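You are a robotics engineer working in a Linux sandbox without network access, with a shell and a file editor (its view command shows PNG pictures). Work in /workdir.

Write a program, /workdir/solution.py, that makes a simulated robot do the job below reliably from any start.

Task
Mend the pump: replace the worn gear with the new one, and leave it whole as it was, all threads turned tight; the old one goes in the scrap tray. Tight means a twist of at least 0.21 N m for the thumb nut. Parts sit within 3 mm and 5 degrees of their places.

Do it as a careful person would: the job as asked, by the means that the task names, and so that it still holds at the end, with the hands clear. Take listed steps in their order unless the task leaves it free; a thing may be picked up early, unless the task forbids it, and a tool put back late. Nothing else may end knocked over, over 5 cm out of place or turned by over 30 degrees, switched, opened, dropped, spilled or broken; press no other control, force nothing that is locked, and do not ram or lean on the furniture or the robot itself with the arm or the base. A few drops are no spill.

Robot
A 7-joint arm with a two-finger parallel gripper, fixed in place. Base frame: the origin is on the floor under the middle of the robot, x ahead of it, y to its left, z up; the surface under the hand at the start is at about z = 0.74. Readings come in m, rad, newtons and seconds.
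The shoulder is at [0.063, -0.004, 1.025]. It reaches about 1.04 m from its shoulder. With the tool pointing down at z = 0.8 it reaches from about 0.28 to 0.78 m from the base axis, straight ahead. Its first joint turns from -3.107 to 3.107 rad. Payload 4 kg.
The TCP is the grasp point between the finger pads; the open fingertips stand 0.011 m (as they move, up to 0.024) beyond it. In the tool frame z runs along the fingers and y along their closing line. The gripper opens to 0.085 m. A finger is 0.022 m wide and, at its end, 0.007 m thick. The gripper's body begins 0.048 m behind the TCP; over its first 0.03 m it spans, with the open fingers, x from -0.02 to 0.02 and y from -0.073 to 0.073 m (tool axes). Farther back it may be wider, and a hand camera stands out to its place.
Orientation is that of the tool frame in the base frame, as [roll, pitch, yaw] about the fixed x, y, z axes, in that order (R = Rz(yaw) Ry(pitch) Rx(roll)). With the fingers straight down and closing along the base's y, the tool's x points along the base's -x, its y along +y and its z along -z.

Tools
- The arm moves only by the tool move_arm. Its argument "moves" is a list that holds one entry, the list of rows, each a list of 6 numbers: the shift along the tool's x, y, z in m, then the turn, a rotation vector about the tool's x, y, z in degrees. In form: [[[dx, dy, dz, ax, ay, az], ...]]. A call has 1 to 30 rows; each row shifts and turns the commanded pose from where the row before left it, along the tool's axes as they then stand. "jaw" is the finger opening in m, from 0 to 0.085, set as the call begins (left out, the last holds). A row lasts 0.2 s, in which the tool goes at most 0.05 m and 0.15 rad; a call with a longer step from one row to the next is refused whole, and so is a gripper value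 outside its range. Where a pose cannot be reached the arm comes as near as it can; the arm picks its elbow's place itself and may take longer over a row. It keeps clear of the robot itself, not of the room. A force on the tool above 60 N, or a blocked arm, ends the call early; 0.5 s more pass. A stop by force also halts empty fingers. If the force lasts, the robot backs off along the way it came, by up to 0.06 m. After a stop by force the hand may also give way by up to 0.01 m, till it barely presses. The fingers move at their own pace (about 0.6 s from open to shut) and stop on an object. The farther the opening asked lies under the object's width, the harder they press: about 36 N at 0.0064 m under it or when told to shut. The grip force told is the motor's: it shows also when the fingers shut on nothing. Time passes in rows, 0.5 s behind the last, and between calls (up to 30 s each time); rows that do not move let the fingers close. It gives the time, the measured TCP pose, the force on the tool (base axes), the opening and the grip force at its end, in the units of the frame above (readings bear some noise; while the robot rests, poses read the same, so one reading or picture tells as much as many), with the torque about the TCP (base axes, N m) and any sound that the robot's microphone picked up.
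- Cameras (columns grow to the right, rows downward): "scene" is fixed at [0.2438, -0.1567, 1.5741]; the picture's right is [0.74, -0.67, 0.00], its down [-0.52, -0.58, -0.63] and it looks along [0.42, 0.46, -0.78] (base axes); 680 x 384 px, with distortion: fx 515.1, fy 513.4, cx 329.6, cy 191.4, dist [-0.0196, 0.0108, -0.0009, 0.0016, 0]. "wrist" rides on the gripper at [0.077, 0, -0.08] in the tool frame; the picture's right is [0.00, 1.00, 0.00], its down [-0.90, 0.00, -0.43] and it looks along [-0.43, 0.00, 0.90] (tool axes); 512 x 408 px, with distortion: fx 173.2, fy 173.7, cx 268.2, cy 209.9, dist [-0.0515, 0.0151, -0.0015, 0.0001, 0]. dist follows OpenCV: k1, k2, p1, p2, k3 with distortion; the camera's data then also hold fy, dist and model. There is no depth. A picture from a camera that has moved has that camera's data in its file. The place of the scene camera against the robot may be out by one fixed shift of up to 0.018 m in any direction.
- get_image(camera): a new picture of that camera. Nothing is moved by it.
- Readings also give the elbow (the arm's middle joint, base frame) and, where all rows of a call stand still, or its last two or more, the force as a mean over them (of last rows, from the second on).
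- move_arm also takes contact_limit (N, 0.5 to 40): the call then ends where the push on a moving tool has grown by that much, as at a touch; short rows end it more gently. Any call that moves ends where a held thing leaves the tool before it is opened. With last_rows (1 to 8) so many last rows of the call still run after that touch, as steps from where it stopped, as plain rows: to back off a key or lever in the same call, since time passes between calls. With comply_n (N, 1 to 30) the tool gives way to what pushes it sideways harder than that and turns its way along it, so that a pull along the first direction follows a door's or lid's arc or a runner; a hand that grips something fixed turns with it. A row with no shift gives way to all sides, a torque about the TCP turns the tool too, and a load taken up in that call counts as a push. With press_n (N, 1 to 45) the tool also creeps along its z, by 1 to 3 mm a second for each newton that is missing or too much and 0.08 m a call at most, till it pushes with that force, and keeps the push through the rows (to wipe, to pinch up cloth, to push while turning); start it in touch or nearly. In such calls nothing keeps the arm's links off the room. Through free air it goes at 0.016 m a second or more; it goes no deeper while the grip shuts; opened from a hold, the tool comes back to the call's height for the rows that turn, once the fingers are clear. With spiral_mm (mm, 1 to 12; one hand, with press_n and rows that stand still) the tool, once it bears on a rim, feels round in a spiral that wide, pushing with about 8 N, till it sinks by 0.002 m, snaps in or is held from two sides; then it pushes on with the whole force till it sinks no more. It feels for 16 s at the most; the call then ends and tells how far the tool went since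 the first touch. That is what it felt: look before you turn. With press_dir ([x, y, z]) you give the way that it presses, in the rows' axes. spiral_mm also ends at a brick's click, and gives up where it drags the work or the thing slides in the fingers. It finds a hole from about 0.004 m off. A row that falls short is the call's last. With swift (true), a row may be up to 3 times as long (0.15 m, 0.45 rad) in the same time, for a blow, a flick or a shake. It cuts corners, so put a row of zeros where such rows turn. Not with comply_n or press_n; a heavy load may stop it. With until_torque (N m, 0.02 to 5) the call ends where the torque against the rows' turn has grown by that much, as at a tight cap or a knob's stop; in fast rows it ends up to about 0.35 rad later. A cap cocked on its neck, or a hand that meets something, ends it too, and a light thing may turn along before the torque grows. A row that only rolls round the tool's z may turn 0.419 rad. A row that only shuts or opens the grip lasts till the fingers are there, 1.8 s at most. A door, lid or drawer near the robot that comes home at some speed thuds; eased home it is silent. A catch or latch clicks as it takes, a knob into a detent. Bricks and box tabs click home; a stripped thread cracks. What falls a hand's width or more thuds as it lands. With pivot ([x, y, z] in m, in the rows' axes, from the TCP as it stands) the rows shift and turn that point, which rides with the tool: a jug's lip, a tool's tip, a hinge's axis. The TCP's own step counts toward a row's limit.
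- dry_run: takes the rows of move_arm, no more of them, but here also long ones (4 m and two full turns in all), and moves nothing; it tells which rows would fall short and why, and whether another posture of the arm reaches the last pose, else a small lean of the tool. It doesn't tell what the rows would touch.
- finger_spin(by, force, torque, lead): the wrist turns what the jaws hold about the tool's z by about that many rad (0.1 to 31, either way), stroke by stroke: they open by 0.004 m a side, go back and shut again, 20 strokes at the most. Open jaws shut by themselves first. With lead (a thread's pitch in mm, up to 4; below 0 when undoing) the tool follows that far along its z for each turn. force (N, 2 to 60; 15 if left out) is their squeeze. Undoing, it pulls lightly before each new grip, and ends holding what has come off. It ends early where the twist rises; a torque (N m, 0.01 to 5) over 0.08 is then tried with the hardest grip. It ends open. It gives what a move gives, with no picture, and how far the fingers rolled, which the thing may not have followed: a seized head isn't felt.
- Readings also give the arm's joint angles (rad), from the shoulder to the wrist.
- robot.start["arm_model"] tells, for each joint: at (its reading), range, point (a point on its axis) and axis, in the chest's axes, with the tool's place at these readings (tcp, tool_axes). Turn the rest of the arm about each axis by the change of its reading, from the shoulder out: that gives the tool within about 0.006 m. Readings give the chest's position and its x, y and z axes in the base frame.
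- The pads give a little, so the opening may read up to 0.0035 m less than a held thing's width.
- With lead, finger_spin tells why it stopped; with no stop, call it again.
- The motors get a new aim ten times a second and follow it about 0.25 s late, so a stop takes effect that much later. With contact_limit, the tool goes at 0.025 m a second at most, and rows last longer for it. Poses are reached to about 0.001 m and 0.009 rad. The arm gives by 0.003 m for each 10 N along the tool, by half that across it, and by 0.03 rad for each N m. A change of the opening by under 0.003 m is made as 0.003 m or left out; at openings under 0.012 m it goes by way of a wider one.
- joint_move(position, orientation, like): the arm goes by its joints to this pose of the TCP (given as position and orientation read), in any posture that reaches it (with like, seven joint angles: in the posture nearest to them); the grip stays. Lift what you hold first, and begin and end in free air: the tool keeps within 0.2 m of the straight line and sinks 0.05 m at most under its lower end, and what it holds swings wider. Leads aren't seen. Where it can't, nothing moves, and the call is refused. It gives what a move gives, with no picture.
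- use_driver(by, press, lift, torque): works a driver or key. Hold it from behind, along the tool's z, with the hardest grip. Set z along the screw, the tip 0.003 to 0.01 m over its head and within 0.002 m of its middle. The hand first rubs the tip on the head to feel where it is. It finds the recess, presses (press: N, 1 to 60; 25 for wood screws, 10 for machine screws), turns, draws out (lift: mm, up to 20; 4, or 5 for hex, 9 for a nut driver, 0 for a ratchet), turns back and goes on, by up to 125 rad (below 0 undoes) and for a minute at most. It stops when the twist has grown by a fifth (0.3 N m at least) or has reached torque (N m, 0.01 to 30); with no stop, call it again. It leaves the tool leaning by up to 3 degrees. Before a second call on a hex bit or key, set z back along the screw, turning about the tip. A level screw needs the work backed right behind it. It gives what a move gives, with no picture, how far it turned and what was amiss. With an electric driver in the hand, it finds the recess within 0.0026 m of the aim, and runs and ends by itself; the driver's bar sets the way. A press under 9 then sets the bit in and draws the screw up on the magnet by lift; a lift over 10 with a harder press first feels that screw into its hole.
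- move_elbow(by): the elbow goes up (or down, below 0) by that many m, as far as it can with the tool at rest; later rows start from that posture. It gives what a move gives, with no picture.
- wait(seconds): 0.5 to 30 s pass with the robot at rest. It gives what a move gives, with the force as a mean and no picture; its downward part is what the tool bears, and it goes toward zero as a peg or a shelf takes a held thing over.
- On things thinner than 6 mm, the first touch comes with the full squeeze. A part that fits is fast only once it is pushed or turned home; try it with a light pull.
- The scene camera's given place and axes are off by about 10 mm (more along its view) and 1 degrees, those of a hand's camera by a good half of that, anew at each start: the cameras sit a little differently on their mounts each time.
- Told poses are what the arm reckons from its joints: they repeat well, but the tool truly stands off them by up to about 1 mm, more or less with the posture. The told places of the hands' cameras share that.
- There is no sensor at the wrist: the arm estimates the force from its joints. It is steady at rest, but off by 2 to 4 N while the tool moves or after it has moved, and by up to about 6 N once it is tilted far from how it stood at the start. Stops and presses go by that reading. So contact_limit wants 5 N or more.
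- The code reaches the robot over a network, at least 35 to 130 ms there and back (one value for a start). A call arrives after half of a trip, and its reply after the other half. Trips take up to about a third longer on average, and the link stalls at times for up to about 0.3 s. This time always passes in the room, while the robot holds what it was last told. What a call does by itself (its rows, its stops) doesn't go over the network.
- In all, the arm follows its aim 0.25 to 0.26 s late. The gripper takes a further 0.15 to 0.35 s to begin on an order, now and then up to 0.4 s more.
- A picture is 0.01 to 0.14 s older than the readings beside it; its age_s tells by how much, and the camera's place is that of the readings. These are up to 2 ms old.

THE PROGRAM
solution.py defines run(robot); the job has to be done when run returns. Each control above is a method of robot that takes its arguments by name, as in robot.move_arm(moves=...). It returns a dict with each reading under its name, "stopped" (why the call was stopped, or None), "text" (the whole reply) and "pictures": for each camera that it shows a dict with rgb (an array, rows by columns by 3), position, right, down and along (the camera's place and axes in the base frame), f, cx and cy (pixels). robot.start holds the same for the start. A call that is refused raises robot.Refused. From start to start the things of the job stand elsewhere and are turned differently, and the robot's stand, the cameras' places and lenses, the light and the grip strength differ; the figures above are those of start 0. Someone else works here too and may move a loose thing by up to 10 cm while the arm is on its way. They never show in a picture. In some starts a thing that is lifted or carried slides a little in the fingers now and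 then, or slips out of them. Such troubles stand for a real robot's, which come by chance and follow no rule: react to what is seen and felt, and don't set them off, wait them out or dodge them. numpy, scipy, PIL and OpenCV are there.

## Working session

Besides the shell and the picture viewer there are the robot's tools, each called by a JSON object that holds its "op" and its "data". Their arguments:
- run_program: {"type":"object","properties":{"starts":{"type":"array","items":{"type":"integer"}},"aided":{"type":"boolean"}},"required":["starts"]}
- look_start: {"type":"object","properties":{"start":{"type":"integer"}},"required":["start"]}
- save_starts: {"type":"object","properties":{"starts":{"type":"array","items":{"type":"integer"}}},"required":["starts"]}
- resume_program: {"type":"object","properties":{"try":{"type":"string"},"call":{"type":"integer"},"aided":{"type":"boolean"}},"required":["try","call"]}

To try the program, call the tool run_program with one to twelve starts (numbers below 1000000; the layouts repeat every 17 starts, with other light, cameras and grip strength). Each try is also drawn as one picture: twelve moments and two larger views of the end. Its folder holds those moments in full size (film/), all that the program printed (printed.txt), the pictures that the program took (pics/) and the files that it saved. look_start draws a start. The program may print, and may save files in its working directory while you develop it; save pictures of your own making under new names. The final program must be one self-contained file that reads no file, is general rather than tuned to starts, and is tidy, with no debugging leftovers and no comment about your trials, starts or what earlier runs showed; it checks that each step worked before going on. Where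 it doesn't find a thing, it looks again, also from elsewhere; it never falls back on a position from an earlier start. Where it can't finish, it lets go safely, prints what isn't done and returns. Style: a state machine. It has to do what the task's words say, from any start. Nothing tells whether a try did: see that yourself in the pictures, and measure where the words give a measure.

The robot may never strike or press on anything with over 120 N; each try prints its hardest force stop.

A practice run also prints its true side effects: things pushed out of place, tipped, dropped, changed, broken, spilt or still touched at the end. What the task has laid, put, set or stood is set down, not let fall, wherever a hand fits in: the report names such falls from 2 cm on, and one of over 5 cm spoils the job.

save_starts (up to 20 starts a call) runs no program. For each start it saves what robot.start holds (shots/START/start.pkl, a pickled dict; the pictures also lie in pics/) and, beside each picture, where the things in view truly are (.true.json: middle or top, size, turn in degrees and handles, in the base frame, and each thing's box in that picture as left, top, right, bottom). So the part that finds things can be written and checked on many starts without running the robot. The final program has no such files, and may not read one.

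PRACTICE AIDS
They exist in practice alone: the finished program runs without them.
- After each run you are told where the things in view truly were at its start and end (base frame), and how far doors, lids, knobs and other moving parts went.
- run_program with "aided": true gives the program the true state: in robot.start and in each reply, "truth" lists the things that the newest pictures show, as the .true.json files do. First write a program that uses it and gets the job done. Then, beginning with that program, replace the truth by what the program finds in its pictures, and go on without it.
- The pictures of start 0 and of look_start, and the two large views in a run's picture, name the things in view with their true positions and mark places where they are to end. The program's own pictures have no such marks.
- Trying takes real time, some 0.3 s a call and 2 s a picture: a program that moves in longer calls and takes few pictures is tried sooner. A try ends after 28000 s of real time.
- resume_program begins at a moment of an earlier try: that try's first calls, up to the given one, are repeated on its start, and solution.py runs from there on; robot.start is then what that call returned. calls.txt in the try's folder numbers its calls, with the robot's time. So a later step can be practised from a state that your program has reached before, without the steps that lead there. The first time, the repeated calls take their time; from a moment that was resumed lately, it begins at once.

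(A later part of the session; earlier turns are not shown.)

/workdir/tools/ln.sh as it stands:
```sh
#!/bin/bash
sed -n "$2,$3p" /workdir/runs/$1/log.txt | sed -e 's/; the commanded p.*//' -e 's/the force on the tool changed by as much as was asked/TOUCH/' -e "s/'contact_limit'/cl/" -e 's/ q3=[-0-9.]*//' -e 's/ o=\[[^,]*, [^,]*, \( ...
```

```bash
cd /workdir; ls; ls runs | tail -20; tools/ln.sh 038_start2 690 800 220
```

```text
dev
dev_bak1
dev_bak2
dev_bak3
final_v1.py
final_v2.py
pics
runs
shots
solution.py
start0
tools
view
034_start218
034_start219
034_start220
035_start213
035_start215
036_start215
037_start0
037_start1
037_start10
037_start11
037_start15
037_start16
037_start5
037_start6
038_start12
038_start13
038_start14
038_start2
038_start27
038_start7
 [480] image
 search thumb nut 3 0.78 [0.3989 0.4237 0.7518] t53 y-64.3 | 0.75 [0.3988 0.4225 0.7484] t180 y-175.5 | 0.75 [0.3992 0.4219 0.7484] t0 y-0.6
< identify 0.783110408782959 [0.3992 0.4219 0.7484] t0 askew True
 [481] move5 {'jaw': 0.044} t=883.8 p=[0.4001 0.4221 0.811 ] h=-0.267 q7=-0.42 F=[0.0, -0.7, -1.1] Mz=-0.07 w=0.0442 
 [482] move1 t=884.8 p=[0.3988 0.422 0.8119] h=-0.256 q7=-0.41 F=[0.8, -1.1, -2.4] Mz=-0.12 w=0.0442 
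 [483] image
 search thumb nut 4 0.78 [0.399 0.4238 0.7518] t53 y-64.2 | 0.75 [0.3988 0.4225 0.7484] t180 y-174.1 | 0.75 [0.3992 0.422 0.7484] t0 y-0.6
< identify 0.7832317638397217 [0.3992 0.422 0.7484] t0 askew True
 [484] move10 {cl: 8} t=888.0 p=[0.3991 0.422 0.7668] h=-0.267 q7=-0.39 F=[0.3, 0.8, -0.9] Mz=-0.01 w=0.0442 
 [485] move1 {'jaw': 0} t=889.7 p=[0.399 0.422 0.7669] h=-0.267 q7=-0.39 F=[-0.3, 0.6, -1.0] Mz=0.02 w=0.0288 
> lift thumb nut (real 1381)
 [486] move7 {cl: 15} t=891.7 p=[0.3986 0.4222 0.7971] h=-0.267 q7=-0.41 F=[-0.3, -0.1, -2.7] Mz=-0.02 w=0.0288 
< lift [0.0002 0. 0.028 ] tilt 180.0 yaw -14.7 Grip(width=0.0275, opening=0.044, low=0.0035, high=0.0165, cost=0)
> pick thumb nut (real 1384)
> park (real 1384)
 [487] move9 t=894.2 p=[0.4522 0.217 0.7923] h=-0.267 q7=0.15 F=[0.7, -0.2, -1.6] Mz=0.04 w=0.0288 
 [488] move8 {cl: 7} t=896.4 p=[0.4528 0.2179 0.7671] h=-0.264 q7=0.18 F=[-0.9, -0.5, -1.4] Mz=-0.05 w=0.0288 stopped in row 8: TOUCH
 [489] move1 {'jaw': 0.044} t=897.6 p=[0.4528 0.2179 0.7671] h=-0.264 q7=0.18 F=[-0.8, -0.2, -1.7] Mz=-0.04 w=0.0445 
 [490] move1 t=898.4 p=[0.4528 0.2182 0.8121] h=-0.262 q7=0.12 F=[0.7, 0.7, -1.5] Mz=-0.02 w=0.0445 
> pick thumb nut (real 1391)
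 [491] move5 {'jaw': 0.085} t=900.2 p=[0.3299 0.2289 0.8982] h=-0.264 q7=-0.06 F=[1.4, -0.2, -2.0] Mz=0.05 w=0.0851 
 [492] image 
 T thumb nut [0.453, 0.22, 0.752] y5.0 t52
 [493] move6 {'jaw': 0.085} t=902.4 p=[0.4502 0.1605 0.8989] h=-0.262 q7=0.15 F=[0.2, 0.1, -0.5] Mz=-0.08 w=0.0851 
 [494] image
 [495] move6 {'jaw': 0.085} t=905.3 p=[0.4498 0.2983 0.899 ] h=-0.262 q7=-0.18 F=[-0.2, 0.4, -2.7] Mz=-0.06 w=0.0851 
 [496] image
 search thumb nut 3 0.78 [0.4528 0.2197 0.7518] t53 y-74.8 | 0.76 [0.4528 0.2178 0.7484] t0 y-3.1 | 0.75 [0.4528 0.2184 0.7484] t180 y177.9
< identify 0.7912382173538208 [0.4528 0.2178 0.7484] t0 askew False
 [497] move5 {'jaw': 0.044} t=909.2 p=[0.4528 0.2188 0.8118] h=-0.262 q7=0.12 F=[0.0, 0.1, -1.2] Mz=-0.03 w=0.0435 
 [498] move1 t=910.1 p=[0.4521 0.2176 0.8117] h=-0.262 q7=0.12 F=[0.1, -0.3, -2.8] Mz=-0.1 w=0.0435 
 [499] move1 t=911.0 p=[0.4534 0.218 0.8118] h=-0.262 q7=0.12 F=[-0.2, 0.1, -2.3] Mz=-0.08 w=0.0435 
 [500] image
 search thumb nut 4 0.78 [0.4528 0.2196 0.7517] t53 y-79.9 | 0.76 [0.4528 0.2178 0.7484] t0 y-2.4 | 0.75 [0.4528 0.2184 0.7484] t180 y177.3
< identify 0.7912261176109314 [0.4528 0.2178 0.7484] t0 askew False
 [501] move1 t=912.6 p=[0.4527 0.2172 0.8111] h=-0.262 q7=0.12 F=[-0.5, -0.1, -2.7] Mz=-0.01 w=0.0435 
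 [502] move1 t=913.5 p=[0.4524 0.218 0.8113] h=-0.262 q7=0.12 F=[0.5, -0.5, -2.6] Mz=0.02 w=0.0435 
 [503] move9 {cl: 8} t=916.0 p=[0.4526 0.2181 0.7661] h=-0.262 q7=0.18 F=[0.2, -0.7, -1.8] Mz=0.01 w=0.0435 
 [504] move1 {'jaw': 0} t=917.8 p=[0.4526 0.2181 0.7661] h=-0.262 q7=0.18 F=[0.2, -0.6, -1.9] Mz=0.0 w=0.0288 
> lift thumb nut (real 1412)
 [505] move7 {cl: 15} t=920.5 p=[0.4525 0.217 0.7956] h=-0.262 q7=0.14 F=[0.1, 0.2, -2.0] Mz=-0.07 w=0.0288 
< lift [ 0.0004 -0. 0.0272] tilt 179.7 yaw -12.7 Grip(width=0.0275, opening=0.044, low=0.0035, high=0.0165, cost=0)
 [506] move26 t=926.4 p=[0.6092 0.195 0.8652] h=2.841 q7=2.75 F=[0.0, 0.0, -1.2] Mz=0.1 w=0.0285 
 [507] move1 t=927.2 p=[0.6092 0.1951 0.8655] h=2.84 q7=2.75 F=[-0.1, -0.3, -1.2] Mz=0.11 w=0.0285 
 [508] move1 t=928.0 p=[0.61 0.1953 0.8663] h=2.849 q7=2.76 F=[0.1, 0.2, -1.6] Mz=0.0 w=0.0285 
> insert (real 1422)
 [509] move6 {cl: 7} t=930.0 p=[0.6096 0.1962 0.8467] h=2.849 q7=2.76 F=[-0.8, -0.5, -0.3] Mz=-0.05 w=0.0285 stopped in row 6: TOUCH
 [510] move3 {'press_n': 6, 'spiral_mm': 4} t=938.5 p=[0.6065 0.1981 0.841 ] h=2.85 q7=2.75 F=[-0.5, 1.2, -1.2] Mz=0.02 w=0.0192 stopped in row 3: it sank and bears again, or is held from two sides
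!! SETBACK the thumb nut slipped out of the fingers
> get_clear (real 1436)
 [511] move1 {'jaw': 0.0312} t=939.7 p=[0.6065 0.1981 0.8409] h=2.85 q7=2.75 F=[-0.3, 1.3, -1.8] Mz=-0.01 w=0.0314 
 [512] move8 {cl: 15} t=941.9 p=[0.6074 0.1976 0.8791] h=2.848 q7=2.73 F=[0.5, 0.6, -2.3] Mz=-0.09 w=0.0314 
> fit_nuts (real 1439)
 [513] move3 {'jaw': 0.085} t=944.0 p=[0.5699 0.1855 0.8987] h=2.849 q7=2.74 F=[-0.2, 0.0, -1.9] Mz=0.0 w=0.0848 
 [514] image 
 T thumb nut [0.169, 0.14, 0.749] y36.0 t63
 [515] move6 {'jaw': 0.085} t=946.2 p=[0.6775 0.0953 0.8984] h=2.33 q7=2.42 F=[0.0, 0.6, -2.4] Mz=-0.11 w=0.0848 
 [516] image
 [517] move6 {'jaw': 0.085} t=948.6 p=[0.6775 0.2351 0.8986] h=2.328 q7=2.16 F=[0.7, -0.2, -2.5] Mz=-0.05 w=0.0848 
 [518] image 
 T thumb nut [0.169, 0.14, 0.749] y37.0 t64
 search thumb nut 3 0.25 [0.5637 0.2481 0.7518] t52 y11.9 | 0.21 [0.5578 0.2505 0.7524] t90 y103.2 | 0.20 [0.5614 0.242 0.7524] t90 y88.0
 search thumb nut 3 0.42 [0.5948 0.165 0.83 ] t93 y-159.3 | 0.36 [0.5934 0.0963 0.8095] t64 y177.4 | 0.36 [0.641 0.3306 0.7816] t89 y-169.2
< identify 0 [0.6064 0.1982 0.8233] t1 askew True
> touch (real 1455)
 [519] move4 {'jaw': 0.001} t=955.3 p=[0.6094 0.1953 0.8952] h=2.328 q7=2.27 F=[0.4, 0.7, -2.4] Mz=0.06 w=0.0 
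 [520] move12 {cl: 6} t=958.5 p=[0.609 0.195 0.8452] h=2.328 q7=2.29 F=[-0.4, -0.3, -1.6] Mz=0.03 w=0.0 stopped in row 12: TOUCH
 [521] move2 t=959.6 p=[0.6098 0.1952 0.8955] h=2.328 q7=2.25 F=[0.3, 0.9, -2.9] Mz=-0.07 w=0.0 
< touch -5.1 mm
 [522] move4 {'jaw': 0.085} t=962.0 p=[0.5604 0.2177 0.8988] h=2.328 q7=2.22 F=[0.2, 0.0, -1.7] Mz=0.0 w=0.0851 
 [523] image 
 T thumb nut [0.169, 0.14, 0.748] y39.0 t65
 [524] move6 {'jaw': 0.085} t=965.0 p=[0.6801 0.1469 0.8989] h=2.328 q7=2.32 F=[1.1, 0.6, -1.7] Mz=0.1 w=0.0851 
 [525] image
 [526] move6 {'jaw': 0.085} t=967.9 p=[0.6813 0.2858 0.8994] h=2.328 q7=2.04 F=[0.4, -0.6, -2.6] Mz=0.03 w=0.0851 
 [527] image
 search thumb nut 3 0.28 [0.6092 0.1411 0.7518] t52 y-93.3 | 0.23 [0.5569 0.2476 0.7524] t91 y109.4 | 0.23 [0.5958 0.1382 0.7484] t180 y179.4
 search thumb nut 3 0.44 [0.594 0.1083 0.8066] t79 y-176.6 | 0.41 [0.5945 0.1759 0.8263] t81 y-175.1 | 0.39 [0.5928 0.1065 0.8031] t55 y-178.2
< identify 0.33720919489860535 [0.5945 0.1759 0.8263] t81 askew True
 [528] move7 {'jaw': 0.085} t=974.0 p=[0.545 0.1431 0.9634] h=2.328 q7=2.31 F=[1.4, 0.4, -1.7] Mz=-0.02 w=0.0851 
 [529] image
 [530] move6 {'jaw': 0.085} t=976.3 p=[0.6648 0.0733 0.9635] h=2.327 q7=2.42 F=[0.6, 0.5, -2.0] Mz=-0.02 w=0.0851 
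 [531] image
 [532] move6 {'jaw': 0.085} t=978.5 p=[0.6655 0.2131 0.9643] h=2.328 q7=2.17 F=[1.4, -0.3, -1.9] Mz=0.01 w=0.0851 
 [533] image
 search thumb nut 3 
 search thumb nut 3 0.31 [0.5675 0.229 0.7967] t75 y-2.6 | 0.31 [0.5682 0.2342 0.7891] t87 y159.6 | 0.30 [0.5675 0.2287 0.7974] t74 y44.9
< identify 0 [0.5945 0.1759 0.8263] t81 askew True
 [534] move8 {'jaw': 0.085} t=982.7 p=[ 0.56 -0.0023 0.8979] h=2.328 q7=2.65 F=[0.4, 0.7, -3.0] Mz=-0.02 w=0.0851 
 [535] image
 [536] move6 {'jaw': 0.085} t=985.1 p=[ 0.6801 -0.0723 0.8986] h=2.328 q7=2.68 F=[1.2, 0.6, -1.9] Mz=-0.01 w=0.0851 
 [537] image
 [538] move6 {'jaw': 0.085} t=987.3 p=[0.6796 0.0659 0.8986] h=2.328 q7=2.46 F=[0.2, 0.3, -2.5] Mz=0.04 w=0.0851 
 [539] image
 search thumb nut 3 
 search thumb nut 3 0.57 [0.762 0.1043 0.8424] t100 y104.3 | 0.49 [0.7621 0.1088 0.8375] t130 y4.3 | 0.46 [0.5566 0.1887 0.8237] t69 y18.5
< identify 0 [0.5945 0.1759 0.8263] t81 askew True
 [540] move10 {'jaw': 0.085} t=994.5 p=[0.3604 0.2181 0.899 ] h=2.327 q7=2.00 F=[-0.6, 0.8, -2.1] Mz=0.0 w=0.0851 
 [541] image
 [542] move6 {'jaw': 0.085} t=996.6 p=[0.4813 0.1476 0.8983] h=2.327 q7=2.32 F=[0.0, 0.0, -2.7] Mz=0.0 w=0.0851 
 [543] image 
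 T thumb nut [0.169, 0.14, 0.748] y40.0 t65
 [544] move6 {'jaw': 0.085} t=999.5 p=[0.4808 0.2856 0.8985] h=2.326 q7=2.05 F=[0.6, 1.9, -1.2] Mz=-0.01 w=0.0851 
 [545] image
 search thumb nut 3 
 search thumb nut 3 0.61 [0.6081 0.3044 0.8208] t97 y42.3 | 0.57 [0.6055 0.3009 0.8205] t9 y-0.9 | 0.55 [0.5312 0.2232 0.8322] t44 y-1.7
< identify 0 [0.5945 0.1759 0.8263] t81 askew True
 [546] move9 {'jaw': 0.085} t=1006.0 p=[ 0.359 -0.0035 0.8994] h=2.327 q7=2.60 F=[-0.4, -0.2, -2.0] Mz=-0.1 w=0.0851 
 [547] image
 [548] move6 {'jaw': 0.085} t=1008.9 p=[ 0.4794 -0.0713 0.8988] h=2.327 q7=2.86 F=[-0.1, -0.2, -2.9] Mz=0.05 w=0.0851 
 [549] image
```

```bash
cd /workdir/dev; wc -l g_*.py; cat g_job.py
```

```text
  178 g_arm.py
  148 g_bench.py
   76 g_geometry.py
  377 g_job.py
  211 g_parts.py
  264 g_skills.py
  142 g_vision.py
 1396 total
from g_skills import *
# ---------------------------------------------------------------- the job

STROKE = 5.0  # of the wrist, in rad
TWISTS = (0.43, 0.39, 0.35, 0.31)  # N m, all well over what counts as tight; the lower ones are for pads that slide
JAMMED = 0.45  # N m, on a nut that should run free
PATIENCE = 8  # setbacks that one step may have


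class State(Enum):
    FIND_PUMP = auto()
    SURVEY = auto()
    REMOVE_NUTS = auto()
    REMOVE_COVER = auto()
    FIND_WORN_GEAR = auto()
    SCRAP_WORN_GEAR = auto()
    FIT_NEW_GEAR = auto()
    FIT_COVER = auto()
    FIT_NUTS = auto()
    TIGHTEN_NUTS = auto()
    CHECK = auto()
    DONE = auto()


class Repair(Worker):
    """The state machine. Each state has a method of its name that does one step, checks it and gives the next state.

    After a setback the hand gets clear and the state is entered again; it takes up the work as it then finds it."""

    def __init__(self, robot):
        super().__init__(robot)
        self.cover = self.tray = self.new = self.worn = self.kept = None
        self.nuts = []
        self.pending = []  # the nuts that the present state has yet to deal with
        self.mishaps = Setback, robot.Refused, ValueError  # the last for pictures that give nothing to reckon with

    # -- finding everything

    def find_pump(self):
        """Find the blue cover with the scene camera, then from the hand; else swing the arm aside and look again."""
        arm, bench = self.arm, self.bench
        arm.elbow_up()
        floors = [bench.table + COVER_SEAT]
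        for bearing in (0.9, -0.9, 0):
            scene = View(self.robot.get_image(camera="scene")["pictures"]["scene"])
            found = search([scene], COVER, arm.shoulder, 0.85, floors)
            if found and found[0][0] > 0.4:
                rough = found[0][1][:3, 3]
                pose = arm.rolled(np.r_[rough[:2], bench.table + 0.24], 1.5)
                arm.move(arm.within_reach(shifted(pose, -0.05 * direction(pose[3]))), jaw=OPEN)
                found = search([self.look()], COVER, rough, 0.15, floors)
                if found and found[0][0] > 0.25:
                    bench.place_pump(found[0][1])
                    return State.SURVEY
            arm.move(arm.rolled(arm.shoulder + 0.4 * direction(bearing) + 0.05 * UP, 0))
        raise Setback("the pump isn't to be seen")

    def tour(self, stops):
        """Views from stops given as along, across and height from the pump, and roll."""
        arm, bench, views = self.arm, self.bench, []
        for *position, roll in stops:
            pose = np.r_[bench.on_pump(*position), yaw_of(bench.pump) + np.pi / 2 + roll, 0, 0]
            arm.move(arm.unwound(arm.within_reach(pose)), jaw=OPEN)
            views.append(self.look())
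        return views

    def calibrate(self, views):
        """Fit the pump's place and the camera's mount together."""
        bench = self.bench
        bodies = [([COVER.corners + COVER_SEAT * UP], "blue"), (PLATE, "thing"),
                  ([piece + [side * STUD, 0, NUT_SEAT] for piece in NUT.pieces for side in (-1, 1)], "dark")]

        def place_of(x):
            self.mount[:] = x[3:]
            return frame([*x[:2], bench.table], x[2])

        start = np.r_[bench.pump[:2, 3], yaw_of(bench.pump), self.mount]
        spread = [0.02, 0.02, 0.1, *[0.01] * 6]
        place = place_of(fit(views, bodies, place_of, start, spread, (24, 18, 12, 8, 5, 3, 2, 2)))
        if likeness(views, bodies[:1], place) < 0.4:
            self.mount[:] = 0
            raise Setback("the pictures of the pump don't agree")
        bench.pump = place

    def survey(self):
        """Look at the pump from all sides and feel its height, find the tray and the new gear, and map the table."""
        bench = self.bench
        around = [(0.03 * np.sin(roll), -0.03 * np.cos(roll), 0.145, roll) for roll in (2.3, 0.8, -0.8, -2.3)]
        over = [(u, v, 0.21, 0) for u, v in ((-0.2, -0.04), (-0.12, -0.2), (0.12, -0.2), (0.2, -0.04), (0, -0.04))]
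        farther = [(u, v, 0.3, 0) for u, v in ((0.35, -0.15), (0, -0.25), (-0.35, -0.15), (0, -0.1))]
        views = self.tour(around[:2] + over + around[2:])
        self.calibrate(views)
        bench.table += self.touch(bench.on_pump(height=NUT_SEAT))
        self.calibrate(views)
        self.cover = Part(COVER, seat=bench.seat(0, COVER_SEAT))
        self.nuts = [Part(NUT, seat=bench.seat(side * STUD, NUT_SEAT)) for side in (-1, 1)]
        self.tray, self.new = Part(TRAY, bench.pump), Part(NEW_GEAR, bench.pump)
        bench.parts = [self.cover, *self.nuts]
        for part in (self.tray, self.new):
            if not self.identify(part, views, bench.on_pump(), 0.42, anywhere=False):
                views += self.tour(farther)
                if not self.identify(part, views, bench.on_pump(), 0.6, anywhere=False):
                    raise Setback(f"{part} isn't to be seen")
            bench.parts.append(part)
        bench.chart(views)
        self.pending = list(self.nuts)
        return State.REMOVE_NUTS

    # -- working a nut on its stud

    def on_stud(self, nut):
        """Whether a nut is on its stud, where it may also have fallen."""
        if nut.askew and not nut.seated:
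            self.locate(nut)
            if nut.near_seat(0.004):
                nut.place = nut.seat
        return nut.seated

    def nut_rise(self, nut):
        rise = self.rise_of(nut)
        if not -0.003 < rise < 0.01:
            nut.place, nut.askew = nut.seat.copy(), False
            raise Setback("the thumb nut isn't on its stud")
        return rise

    def nut_pose(self, nut, rise, roll):
        """Pose that grips a nut which is so far up its stud."""
        return self.arm.rolled(apply(nut.seat, (rise + NUT_GRIP.low + fingertip(NUT_GRIP.width)) * UP), roll)

    def grip_nut(self, pose):
        """Grip a nut on its stud: anew after rolling back, or else coming from above."""
        arm = self.arm
        if np.linalg.norm(pose[:3] - arm.measured()[:3]) < 0.008:
            arm.jaw(NUT_GRIP.opening)
            arm.move(shifted(arm.aim, (pose[2] - arm.aim[2]) * UP))
            arm.move(shifted(arm.aim, roll=pose[3] - arm.aim[3]))
            arm.steady(pose)
        else:
            self.travel(shifted(pose, 0.03 * UP), NUT_GRIP.opening)
            arm.steady(shifted(pose, 0.03 * UP))
            if arm.feel_to(pose, 8) > 0.004:
                raise Setback("the fingers met something on the way to the thumb nut")
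        if not arm.close_on(NUT_GRIP):
            raise Setback("the fingers missed the thumb nut")

    def leave_nut(self):
        self.arm.jaw(NUT_GRIP.opening)
        self.arm.move(shifted(self.arm.aim, 0.035 * UP))

    def stroke(self, angle, **options):
        """Turn the gripped nut along its thread; above 0 undoes. Tells what stopped it."""
        return self.arm.move(shifted(self.arm.aim, angle * LEAD * UP, angle), bound=True, **options)

    def comes_off(self):
        """Whether the gripped nut follows a light pull."""
        before = self.arm.height
        self.arm.move(shifted(self.arm.aim, 0.005 * UP), bound=True)
        return self.arm.height - before > 0.0012

    def bears(self, twist):
        """Turn the gripped nut on; tells whether it took about that twist, even if the pads then slid."""
        stop = self.arm.call(self.robot.finger_spin, by=12, lead=2000 * np.pi * LEAD, torque=twist, force=30)
        slid_at = re.search(r"at about ([\d.]+) N m", stop)
        return float(slid_at[1]) > 0.85 * twist if slid_at else "torque asked for" in stop

    def unscrew(self, nut):
        rise = self.nut_rise(nut)
        for _ in range(14):
            self.grip_nut(self.nut_pose(nut, rise, -STROKE / 2))
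            stop = self.stroke(STROKE)
            if stop:
                raise Setback(f"the thumb nut doesn't turn ({stop})")
            rise = min(rise + STROKE * LEAD, 0.008)
            if self.comes_off():
                return self.lift(nut, frame((NUT_GRIP.low + fingertip(NUT_GRIP.width)) * UP, 0, np.pi), NUT_GRIP)
        raise Setback("the thumb nut doesn't come off")

    def start_thread(self, nut):
        self.fetch(nut)
        place = nut.seat @ frame(yaw=self.nut_pose(nut, 0, STROKE / 2)[3] - self.home_pose(nut.seat)[3])
        self.present(place)
        if self.insert(shifted(self.home_pose(place), THREAD * UP), 6) > SAG:
            raise Setback("the thumb nut doesn't find its stud")
        self.stroke(-STROKE, press_n=5)
        if self.comes_off():
            raise Setback("the thumb nut doesn't take the thread")
        self.release(nut.seat)

    def run_down(self, nut):
        """Screw a nut to within a short turn of the cover; one that doesn't get there is taken off again."""
        rise = self.nut_rise(nut)
        for _ in range(4):
            while rise > 5 * LEAD:
                self.grip_nut(self.nut_pose(nut, rise, STROKE / 2))
                angle = min(STROKE, rise / LEAD - 4)
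                rise -= angle * LEAD
                if self.stroke(-angle, until_torque=JAMMED):
                    break
            self.leave_nut()
            rise = self.nut_rise(nut)
            if rise < 0.002:
                return
        self.unscrew(nut)
        raise Setback("the thumb nut doesn't run down its thread")

    # -- taking the pump apart

    def remove_nuts(self):
        nut = self.pending[0]
        if self.on_stud(nut):
            self.unscrew(nut)
        self.put_aside(nut, self.bench.on_pump((-0.13, 0.13)[self.nuts.index(nut)], -0.12))
        self.pending.remove(nut)
        return State.REMOVE_NUTS if self.pending else State.REMOVE_COVER

    def remove_cover(self):
        self.put_aside(self.cover, self.bench.on_pump(0, -0.14))
        return State.FIND_WORN_GEAR

    def teeth(self, seat, views, colour):
        """What the views show of a colour at even steps round the ring of teeth of a gear in its seat."""
        face = (GEAR_FACE - GEAR_SEAT) * UP
        ring = [[face + radius * direction(a) for a in turns(120)] for radius in (0.0145, 0.0155, 0.0165)]
        return np.nanmean(from_above(views, colour, apply(seat, ring)), (0, 1))

    def find_worn_gear(self):
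        bench = self.bench
        views = self.look_down(bench.on_pump(), [0 * UP], 0.13)
        seats = [bench.seat(side * BORE, GEAR_SEAT) for side in (-1, 1)]
        rust = [self.teeth(seat, views, "brown").mean() for seat in seats]
        if not abs(rust[1] - rust[0]) > 0.08:
            raise Setback("it isn't clear which gear is worn")
        self.kept, self.worn = Part(NEW_GEAR, seat=seats[np.argmin(rust)]), Part(WORN_GEAR, seat=seats[np.argmax(rust)])
        self.new.seat = self.worn.seat
        bench.parts += [self.kept, self.worn]
        return State.SCRAP_WORN_GEAR

    def scrapped(self):
        """Whether the worn gear shows inside the tray's rim."""
        views = self.locate(self.tray)
        x, y = np.meshgrid(np.arange(-0.06, 0.06, CELL), np.arange(-0.04, 0.04, CELL))
        floor = apply(self.tray.place, np.dstack([x, y, np.full_like(x, TRAY_FLOOR)]))
        brown = (from_above(views, "brown", floor + 0.018 * UP) > 0.7).mean(0) > 0.5
        if brown.sum() * CELL ** 2 < 0.0003:
            return False
        self.worn.place = frame(floor[brown].mean(0))
        return True

    def lay_in_tray(self):
        bench, tray = self.bench, self.tray
        for _ in range(4):
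            ways = [(cost + 3 * tilt + 5 * abs(along), pose, place)
                    for tilt in (0, 0.25, 0.53, 1.57, 2.08) for along in (0, -0.02, 0.02) for cost, pose, place
                    in bench.releases(self.worn, apply(tray.place, [along, 0, 0]), bench.table + TRAY_FLOOR, tilt)]
            if not ways:
                raise Setback("the hand doesn't fit in at the scrap tray")
            _, pose, place = min(ways, key=lambda way: way[0])
            self.travel(shifted(pose, 0.04 * UP))
            expected = cKDTree(apply(tray.place, TRAY.corners))
            if not self.identify(tray, [self.look()], tray.middle, 0.13):
                self.locate(tray)
            if expected.query(apply(tray.place, TRAY.corners))[0].max() < 0.006:
                return self.lower(pose, place)
        raise Setback("the scrap tray isn't where it was seen")

    def scrap_worn_gear(self):
        if self.worn.seated or not self.scrapped():
            self.pick(self.worn)
            self.lay_in_tray()
            if not self.scrapped():
                raise Setback("the worn gear doesn't stay in the tray")
        return State.CHECK if self.new.seated else State.FIT_NEW_GEAR

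    # -- putting it together

    def fit_new_gear(self):
        arm, bench, gear = self.arm, self.bench, self.new
        views = self.look_down(self.kept.seat[:3, 3], [0 * UP], 0.13)
        mesh = TOOTH / 2 - np.angle(self.teeth(self.kept.seat, views, "light") @ np.exp(10j * turns(120))) / 10
        self.fetch(gear)

        def awkwardness(place):
            return bench.trouble(shifted(self.home_pose(place), 0.003 * UP), gear.grip.opening, obstacles)

        obstacles = bench.obstacles()
        place = min((gear.seat @ frame(yaw=mesh + a) for a in turns(10)), key=awkwardness)
        self.present(place)
        self.check_hold()
        for turn in (0, TOOTH / 3, -TOOTH / 3):
            self.present(place @ frame(yaw=turn))
            if self.insert(self.home_pose(place), 8) < 0.006:
                return self.confirm(gear, 0.003, State.FIT_COVER)
            arm.draw_up(0.03)
        raise Setback("the new gear doesn't go in")

    def fit_cover(self):
        self.fetch(self.cover)
        for _ in range(3):
            self.present(self.cover.seat)
            if self.insert(self.home_pose(self.cover.seat), 10) < SAG:
                self.pending = list(self.nuts)
                return self.confirm(self.cover, 0.002, State.FIT_NUTS)
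            self.arm.draw_up(0.03)
        raise Setback("the cover doesn't go on")

    def confirm(self, part, slack, state):
        """Let go of a fitted part and feel that it is down in its seat; then the given state follows."""
        self.release(part.seat.copy())
        if abs(self.rise_of(part)) > slack:
            raise Setback(f"{part} isn't seated")
        part.place = part.seat
        return state

    def fit_nuts(self):
        nut = self.pending[0]
        if not self.on_stud(nut):
            self.start_thread(nut)
        self.run_down(nut)
        self.pending.remove(nut)
        if self.pending:
            return State.FIT_NUTS
        self.pending = self.nuts[::-1]
        return State.TIGHTEN_NUTS

    def tighten_nuts(self):
        """A nut is tight when it bears the twist twice in a row and is down on the cover."""
        nut = self.pending[0]
        self.grip_nut(self.nut_pose(nut, 0.001, 0.5))
        if not any(self.bears(twist) and self.bears(twist) for twist in TWISTS):
            raise Setback("the thumb nut doesn't get tight")
        self.leave_nut()
        if abs(self.rise_of(nut)) > 0.002:
            raise Setback("the thumb nut is tight but not down on the cover")
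        self.pending.remove(nut)
        return State.TIGHTEN_NUTS if self.pending else State.CHECK

    def check(self):
        """The worn gear must still be in the tray; the hand ends high over the table."""
        if not self.scrapped():
            return State.SCRAP_WORN_GEAR
        self.travel(self.arm.rolled(self.bench.on_pump(0, -0.15, 0.25), 0))
        return State.DONE

    # -- running it

    def get_clear(self):
        """After a setback: draw back upward, and set down whatever the hand holds."""
        arm = self.arm
        for _ in range(4):
            try:
                if not arm.load:
                    arm.jaw(min(arm.reading["grip_width"] + 0.012, OPEN))
                arm.draw_up(max(self.bench.table + 0.14 - arm.aim[2], 0))
                return self.park(self.bench.on_pump(0, -0.15)) if arm.load else None
            except self.mishaps as setback:
                print(f"While getting clear: {setback}")
        if arm.load:
            arm.feel_to(np.r_[arm.aim[:2], self.bench.table, arm.aim[3:]])
            self.release(tool_of(arm.aim) @ arm.load.hold)

    def run(self):
        state, setbacks = State.FIND_PUMP, Counter()
        while state is not State.DONE:
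            try:
                state = getattr(self, state.name.lower())()
            except self.mishaps as setback:
                print(f"{state.name}: {setback}")
                self.get_clear()
                setbacks[state] += 1
                if setbacks[state] > PATIENCE:
                    print("Not done:", ", ".join(s.name for s in State if state.value <= s.value < State.DONE.value))
                    return
        print("The pump is mended and the worn gear lies in the scrap tray.")


def run(robot):
    Repair(robot).run()
```

```bash
cd /workdir/dev; cat g_arm.py g_skills.py
```

```text
from g_parts import *
# ---------------------------------------------------------------- the arm
# A pose is [x, y, z, heading, lean about x, lean about y]. The heading is that of the tool's x, the camera's side.


class Setback(Exception):
    """A step did not work out."""


def tool_of(pose):
    tool = frame(pose[:3], pose[3] + np.pi, np.pi)
    tool[:3, :3] = Rotation.from_rotvec([pose[4], pose[5], 0]).as_matrix() @ tool[:3, :3]
    return tool


def pose_of(tool):
    side = np.cross(tool[:3, 2], UP)
    size = np.linalg.norm(side)
    lean = side / max(size, 1e-9) * np.arctan2(size, -tool[2, 2])
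    x = Rotation.from_rotvec(-lean).apply(tool[:3, 0])
    return np.r_[tool[:3, 3], np.arctan2(x[1], x[0]), lean[:2]]


def shifted(pose, shift=0.0, roll=0.0):
    return pose + np.r_[shift * np.ones(3), roll, 0, 0]


def backed(pose, distance):
    return shifted(pose, -distance * tool_of(pose)[:3, 2])


def fingertip(opening):
    """How far the fingertips stand beyond the TCP."""
    return np.sqrt(0.0567 ** 2 - (opening / 2 - 0.0055) ** 2) - 0.032


def hand_spheres(opening):
    """The hand as rows of x, y, z and radius in the tool's frame."""
    tip, pad = fingertip(opening), opening / 2
    finger = [[x, pad + 0.0035, tip - back, 0.0038] for x in (-0.008, 0, 0.008) for back in (0.003, 0.01, 0.018)]
    finger += [[0, pad + 0.008, tip - 0.034, 0.013], [0, pad + 0.014, tip - 0.055, 0.018],
               [0, 0.043 + 0.24 * pad, -0.062, 0.021], [0.065, 0.03, -0.157, 0.026]]
    body = [[0, 0, -0.085, 0.04], [0.084, 0, -0.094, 0.026], [-0.048, 0, -0.112, 0.027]]
    body += [[0, 0, -z, 0.052] for z in (0.125, 0.17, 0.215, 0.26, 0.31)]
    return np.array([*finger, *np.multiply(finger, [1, -1, 1, 1]), *body])


class Arm:
    """Moves to poses in the base frame and keeps track of the commanded one."""

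    def __init__(self, robot):
        self.robot, self.reading = robot, robot.start
        model = robot.start["arm_model"]
        joints = np.array(model["point"])
        self.shoulder = np.array(robot.start["chest position"]) + [*joints[0, :2], joints[1, 2]]
        self.upper, self.fore, self.hand = np.linalg.norm(np.diff([*joints[1:6:2], model["tcp"]], axis=0), axis=1)
        self.span = self.upper + self.fore - 0.013
        self.aim = self.measured()
        self.load = None  # the part in the fingers

    def posture(self, pose):
        """With the elbow up: the wrist's distance from the shoulder, its bend and its roll."""
        x, _, z = tool_of(pose)[:3, :3].T
        out = pose[:3] - self.hand * z - self.shoulder
        reach = np.linalg.norm(out)
        over = UP - out * out[2] / reach ** 2
        angle = np.arccos(np.clip((self.fore ** 2 + reach ** 2 - self.upper ** 2) / (2 * self.fore * reach), -1, 1))
        forearm = np.cos(angle) * out / reach - np.sin(angle) * over / np.linalg.norm(over)
        return reach, np.arccos(forearm @ z), np.arctan2(np.cross(x, forearm) @ z, forearm @ x)

    def unwound(self, pose):
        """The same pose with the heading at which the wrist's roll is within its range."""
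        pose = np.array(pose, float)
        roll = self.posture(pose)[2]
        pose[3] = wrap(pose[3] - roll) + roll
        return pose

    def rolled(self, position, roll):
        """Pose that points straight down with the wrist at that roll."""
        out = position - self.shoulder
        return np.r_[position, np.arctan2(out[1], out[0]) + roll, 0, 0]

    def reaches(self, pose):
        reach, bend, roll = self.posture(pose)
        return 0.3 < reach <= self.span and 0.45 < bend < 1.92 and abs(roll) < 2.9

    def within_reach(self, pose):
        """The pose, leaning back as far as it takes to reach it."""
        pose = np.array(pose, float)
        back = np.cross(UP, self.shoulder - pose[:3])[:2]
        for _ in range(60):
            if self.posture(pose)[0] > self.span:
                pose[4:] += 0.01 * back / np.linalg.norm(back)
        return pose

    def measured(self):
        tool = frame(self.reading["position"])
        tool[:3, :3] = Rotation.from_euler("xyz", self.reading["orientation"]).as_matrix()
        pose = self.unwound(pose_of(tool))
        pose[3] += 2 * np.pi * round((self.reading["joint angles"][6] - self.posture(pose)[2]) / (2 * np.pi))
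        return pose

    @property
    def height(self):
        return self.reading["position"][2]

    def call(self, control, **arguments):
        """Run one of the robot's own routines; it leaves the commanded pose at the measured one."""
        self.reading = control(**arguments)
        self.aim = self.measured()
        return self.reading["stopped"] or ""

    def move(self, *poses, step=0.045, bound=False, **options):
        """Go through the poses; bound says that the hand holds on to something fixed. Tells what stopped it."""
        path = [self.aim]
        for pose in poses:
            change = pose - path[-1]
            turn = (abs(change[3]) + np.linalg.norm(change[4:])) / 0.14
            if not change[[0, 1, 4, 5]].any() and abs(change[2]) < 0.003:
                turn = abs(change[3]) / 0.41
            count = int(np.ceil(max(np.linalg.norm(change[:3]) / step, turn, 1)))
            path += list(np.linspace(path[-1], pose, count + 1)[1:])
        rows = [np.linalg.inv(tool_of(a)) @ tool_of(b) for a, b in zip(path, path[1:])]
        rows = [np.r_[row[:3, 3], Rotation.from_matrix(row[:3, :3]).as_rotvec(degrees=True)].round(7).tolist()
                for row in rows]
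        for first in range(0, len(rows), 30):
            self.reading = self.robot.move_arm(moves=[rows[first:first + 30]], **options)
            self.aim = path[min(first + 30, len(rows))]
            miss = self.measured() - self.aim
            astray = np.linalg.norm(miss[:3]) > 0.008 or np.linalg.norm(miss[3:]) > 0.06
            if astray or self.reading["stopped"] or "press_n" in options:
                self.aim = self.aim + miss
                break
            if not bound:
                self.aim = self.aim + 0.6 * miss
        if self.load and self.reading["grip_width"] < self.load.grip.width - 0.006:
            self.lose("slipped out of the fingers")
        return self.reading["stopped"] or ("fell short" if astray else "")

    def lose(self, how):
        """Give up the held part; it has to be looked for about where the hand is."""
        part, self.load = self.load, None
        part.place, part.askew = tool_of(self.aim) @ part.hold, True
        raise Setback(f"{part} {how}")

    def jaw(self, opening):
        self.move(self.aim, bound=True, jaw=opening)

    def close_on(self, grip):
        """Shut the fingers; tells whether they stop at the grip's width."""
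        self.jaw(0)
        return -0.004 < self.reading["grip_width"] - grip.width < 0.003

    def steady(self, pose):
        """Take up what is left of the way to a nearby pose."""
        for _ in range(2):
            miss = self.measured() - pose
            if np.linalg.norm(miss[:3]) > 0.0007 or np.linalg.norm(miss[3:]) > 0.008:
                self.move(pose)

    def feel_to(self, pose, force=7):
        """Go gently to the pose or to a touch on the way; tells how far from the pose it ends."""
        self.move(pose, step=0.005, bound=True, contact_limit=force)
        return np.linalg.norm(self.reading["position"] - pose[:3])

    def draw_up(self, rise):
        """Rise gently; a held part that doesn't come along is left where it is."""
        short = self.feel_to(self.within_reach(shifted(self.aim, rise * UP)), 15)
        if self.load and short > 0.005 and "force" in (self.reading["stopped"] or ""):
            self.lose("is stuck")

    def elbow_up(self):
        """Leave a posture with the shoulder turned over, in which the first joint soon runs out."""
        if self.reading["joint angles"][1] < 0:
            pose = self.rolled(self.aim[:3] + 0.02 * UP, 1.5)
            self.call(self.robot.joint_move, position=pose[:3].tolist(),
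                      orientation=Rotation.from_matrix(tool_of(pose)[:3, :3]).as_euler("xyz").tolist(),
                      like=[float(pose[3] - 1.5), 0.3, 0, 1.45, 0, 1.4, 1.5])
from g_bench import *
# ---------------------------------------------------------------- skills

SURE = 0.52  # likeness from which a part on the table counts as seen
FAINT = 0.38  # the same for a part on or against something, where its outline shows less
OPEN = 0.085
TOPPLE = 0.75  # tilt at which the cover, held by its faces, is let go so that it comes to lie flat


class Worker:
    """Looking, picking, setting down and fitting."""

    def __init__(self, robot):
        self.robot = robot
        self.arm = Arm(robot)
        self.bench = Bench(self.arm)
        self.mount = np.zeros(6)  # how the hand camera sits off its told place: shift and turn

    def travel(self, goal, opening=OPEN):
        """Go through free air; a held part stays in the fingers, else they take the opening."""
        arm = self.arm
        if arm.load:
            stop = arm.move(*self.bench.route(goal, arm.load.grip.width))
        else:
            stop = arm.move(*self.bench.route(goal, opening), jaw=opening)
        if stop:
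            raise Setback(f"the arm didn't get there ({stop})")

    def look(self):
        return View(self.robot.get_image(camera="wrist")["pictures"]["wrist"], self.mount)

    def look_down(self, point, offsets, rise=0.16):
        """Views of a point from above, one from each offset as far as the hand can get there."""
        arm, bench, views = self.arm, self.bench, []
        obstacles, height = bench.obstacles(), max(bench.table + rise, 2 * point[2] - bench.table + 0.05)
        for offset in offsets:
            ways = []
            for share, heading in itertools.product((1, 0.5, 0), arm.aim[3] + turns(12)):
                position = point + share * offset - 0.045 * direction(heading)
                pose = arm.unwound(arm.within_reach(np.r_[position[:2], height, heading, 0, 0]))
                ways.append((bench.trouble(pose, OPEN, obstacles) - 2 * share, pose))
            cost, pose = min(ways, key=lambda way: way[0])
            if cost < np.inf:
                self.travel(pose)
                views.append(self.look())
        return views

    def look_around(self, point):
        return self.look_down(point, [0.08 * direction(yaw_of(self.bench.pump) + a - np.pi / 2) for a in turns(3)])

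    def touch(self, point, above=0.025):
        """How far over a point the shut fingers feel a surface."""
        arm = self.arm
        pose = arm.unwound(np.r_[point + fingertip(0) * UP, arm.aim[3], 0, 0])
        if abs(arm.posture(pose)[2]) > 2.6:
            pose = arm.rolled(pose[:3], 0)
        self.travel(shifted(pose, above * UP), 0.001)
        arm.feel_to(shifted(pose, -0.012 * UP), 6)
        rise = arm.height - pose[2]
        arm.move(shifted(pose, above * UP))
        return rise

    def rise_of(self, part, above=0.025):
        """How far a part stands over its seat, by touch."""
        return self.touch(apply(part.seat, part.kind.height * UP), above)

    def identify(self, part, views, centre, radius, anywhere=True):
        """Take the best match for a part in the views, on the table or else anywhere; gives its score, 0 for none."""
        bench, kind = self.bench, part.kind
        others, solids = cKDTree(bench.others[:, :2]), cKDTree(bench.solids(part))

        def vacant(point):
            return kind is TRAY or min(others.query(point[:2])[0], solids.query(point)[0]) > 0.005

        def ranked(found, least, askew):
            found = [(score - 0.12 * part.failures(place), place) for score, place in found]
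            return [(score - 0.07 * askew + 0.03 * (place[2, 2] > 0.9), place, askew)
                    for score, place in found
                    if score > least and vacant(kind.middle(place)) and bench.possible(part, place)]

        matches = ranked(search(views, kind, centre, radius, [bench.table], vacant), SURE, False) if views else []
        if anywhere and len(views) > 1 and not any(match[0] > CLEAR for match in matches):
            floors = bench.table + np.arange(0, 0.095, 0.01)
            found = [loosen(views, kind, part.place), *search(views, kind, centre, radius, floors, vacant)]
            matches += ranked(found, FAINT, True)
        if not matches:
            return 0
        score, place, askew = max(matches, key=lambda match: match[0])
        part.place = oriented(views, place, part.place) if kind is COVER else place
        part.askew |= askew
        return score

    def feel_for(self, part, highest):
        """Whether the fingers feel a part in its seat, or up to so far over it."""
        rise = self.rise_of(part, 0.045)
        place = frame(rise * UP) @ part.seat
        felt = -0.0025 < rise < highest and not part.failures(place)
        if felt:
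            part.place, part.askew = place, True
        return felt

    def locate(self, part):
        """Find a part near its last known place, else anywhere in reach; gives the views that show it."""
        bench = self.bench
        stations = [bench.on_pump(u, v) for u in (0, -0.22, 0.22, -0.42, 0.42) for v in (0, -0.2)]
        stations = [point for point in stations if 0.3 < np.linalg.norm((point - self.arm.shoulder)[:2]) < 0.8]
        last = np.r_[part.middle[:2], bench.table] if part.kind.lowest(part.place) > bench.table + 0.01 else part.middle
        over_seat = part.near_seat(0.05)
        for point in [last, *sorted(stations, key=lambda station: np.linalg.norm(station - last))]:
            views = self.look_around(point)
            score = self.identify(part, views, point, 0.2)
            if point is last and over_seat and score < SURE and self.feel_for(part, 0.0025 if score else 0.03):
                return []
            if score:
                if np.linalg.norm((part.middle - point)[:2]) < 0.05:
                    return views
                views = self.look_around(part.middle)
                if self.identify(part, views, part.middle, 0.05):
                    return views
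        raise Setback(f"{part} isn't to be seen")

    def nudge(self, part):
        """Push a part that lies too cramped for a grasp a little aside, another way each time."""
        ways, tries = self.bench.nudges(part), part.failures(part.place)
        part.askew = True
        part.tried.append(part.place)
        if ways:
            start, end = ways[tries % len(ways)]
            self.travel(backed(start, APPROACH), 0.001)
            if self.arm.feel_to(start) < 0.004:
                self.arm.feel_to(end, 10)

    def approach(self, part):
        """Bring the open fingers before the best grasp on a part, and give its pose and grip."""
        _, pose, grip = self.bench.best_grasp(part, part.place)
        if pose is None:
            self.nudge(part)
            raise Setback(f"the hand doesn't fit in at {part}")
        hover = backed(pose, APPROACH)
        if np.abs(hover - self.arm.aim).max() > 0.02 or abs(self.arm.reading["grip_width"] - grip.opening) > 0.003:
            self.travel(hover, grip.opening)
        self.arm.steady(hover)
        return pose, grip

    def still_there(self, part, views):
        """From the approach: check and sharpen what the views showed of a part."""
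        near = self.look()
        return (self.identify(part, [*views, near], part.middle, 0.02)
                and likeness([near], part.kind.bodies, part.place) > 0.2)

    def pick(self, part):
        """Take a part from wherever it is by now, unless the hand holds it already."""
        arm = self.arm
        if arm.load is part:
            return
        for _ in range(3):
            views = [] if part.seated else self.locate(part)
            self.approach(part)
            if not views or self.still_there(part, views):
                break
        else:
            raise Setback(f"{part} isn't where it was seen")
        pose, grip = self.approach(part)
        if arm.feel_to(pose, 8) > 0.004 or not arm.close_on(grip):
            part.tried.append(part.place)
            raise Setback(f"the fingers didn't get hold of {part}")
        hold = np.linalg.inv(tool_of(arm.measured())) @ part.place
        if grip.low:  # the pads centre the part and turn it square to them
            along = hold[:3, 0 if part.kind is COVER else 2]
            centre = apply(hold, (grip.low + BITE) * UP)
            hold = frame(centre * [0, -1, 0]) @ turned(np.cross(along, along * [1, 0, 1]), centre) @ hold
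        self.lift(part, hold, grip)

    def lift(self, part, hold, grip):
        """Raise a gripped part gently off the table, or till it is clear of the pump."""
        arm, lowest = self.arm, part.kind.lowest(part.place) - self.bench.table
        part.hold, part.grip, part.tried, arm.load = hold, grip, [], part
        arm.draw_up(0.03 if lowest < 0.008 else max(STUD_TOP + 0.01 - lowest, 0.015))

    def release(self, place):
        """Open, note where the part now is, and back away from it."""
        arm = self.arm
        part, arm.load = arm.load, None
        part.place, part.askew = place, False
        arm.jaw(part.grip.opening)
        arm.move(backed(arm.aim, APPROACH))

    def lower(self, pose, place):
        """From above a pose: set the held part down till it bears, and let go."""
        if self.arm.feel_to(shifted(pose, -0.012 * UP)) > 0.013 + SAG:
            self.bench.shun(place[:3, 3])
            raise Setback(f"{self.arm.load} met something on the way down")
        self.release(place)

    def park(self, near):
        """Set the held part on a free place: upright, or failing that so that the next grasp can turn it further."""
        bench, part = self.bench, self.arm.load
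        spot = bench.free_spot(near, 0.1 if part.kind is COVER or part.hold[2, 2] > -0.9 else 0.06)
        for tilt in (0, np.pi / 2, np.pi) if part.grip.low or part.kind is not COVER else [TOPPLE]:
            ways = sorted(bench.releases(part, spot, bench.table, tilt), key=lambda way: way[0])
            if tilt:
                ways = [(cost + bench.best_grasp(part, place)[0], pose, place) for cost, pose, place in ways[:16]]
            elif part.kind is COVER:
                ways = [(cost - place[:3, 0] @ part.seat[:3, 0], pose, place) for cost, pose, place in ways]
            if ways:
                _, pose, place = min(ways, key=lambda way: way[0])
                self.travel(shifted(pose, 0.025 * UP))
                return self.lower(pose, place)
        bench.shun(spot)
        raise Setback(f"there is no way to set {part} down")

    def put_aside(self, part, near):
        """Bring a part to stand upright on a free place, over as many grasps as that takes."""
        for _ in range(5):
            self.pick(part)
            self.park(near)
            if part.place[2, 2] > 0.99:
                return
        raise Setback(f"{part} doesn't stand up")

    def fetch(self, part):
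        """Get a part into the hand along its axis, standing it up in the open first if it takes that."""
        for _ in range(4):
            self.pick(part)
            if part.grip.width == part.kind.grips[0].width and part.hold[2, 2] < -0.997 and not part.askew:
                return
            self.put_aside(part, self.bench.on_pump(0, -0.15))
        raise Setback(f"{part} can't be held upright")

    def check_hold(self):
        """See how the held gear is turned, and whether it has slid between the pads."""
        part, view = self.arm.load, self.look()
        tool, bite = tool_of(self.arm.measured()), (fingertip(part.grip.width) - BITE) * UP

        def slid(x):
            return frame((x[0], 0, x[1])) @ turned((0, x[2], 0), bite) @ part.hold @ frame(yaw=x[3])

        def shows(x):
            return likeness([view], part.kind.bodies, tool @ slid(x))

        fits = [fit([view], part.kind.bodies, lambda x: tool @ slid(x), [0, sag, 0, spin], [0.001, 0.001, 0.01, 0.1],
                    (8, 5, 3, 2, 2)) for sag in (0, 0.4 * SAG, 0.8 * SAG) for spin in (0, -TOOTH / 3, TOOTH / 3)]
        best = max(fits, key=shows)
        if shows(best) > max(FAINT, shows(np.zeros(4)) + 0.08):
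            part.hold = slid(best)

    def home_pose(self, place):
        """The pose in which the held part is at a place."""
        return self.arm.unwound(pose_of(place @ np.linalg.inv(self.arm.load.hold)))

    def present(self, place):
        """Hold the part over a place on the pump, clear of the studs."""
        pose = shifted(self.home_pose(place), (self.bench.table + STUD_TOP + SAG + 0.003 - place[2, 3]) * UP)
        if np.abs(pose - self.arm.aim).max() > 0.02:
            self.travel(pose)
        self.arm.steady(pose)

    def insert(self, pose, force):
        """Lower the held part toward a pose, feeling round for the way in if it hangs; tells how far it stays over."""
        arm = self.arm
        arm.feel_to(shifted(arm.aim, (pose[2] - 0.004 - arm.aim[2]) * UP))
        if arm.height - pose[2] > 0.003:
            arm.move(arm.aim, arm.aim, arm.aim, bound=True, press_n=force, spiral_mm=4)
        return arm.height - pose[2]
```

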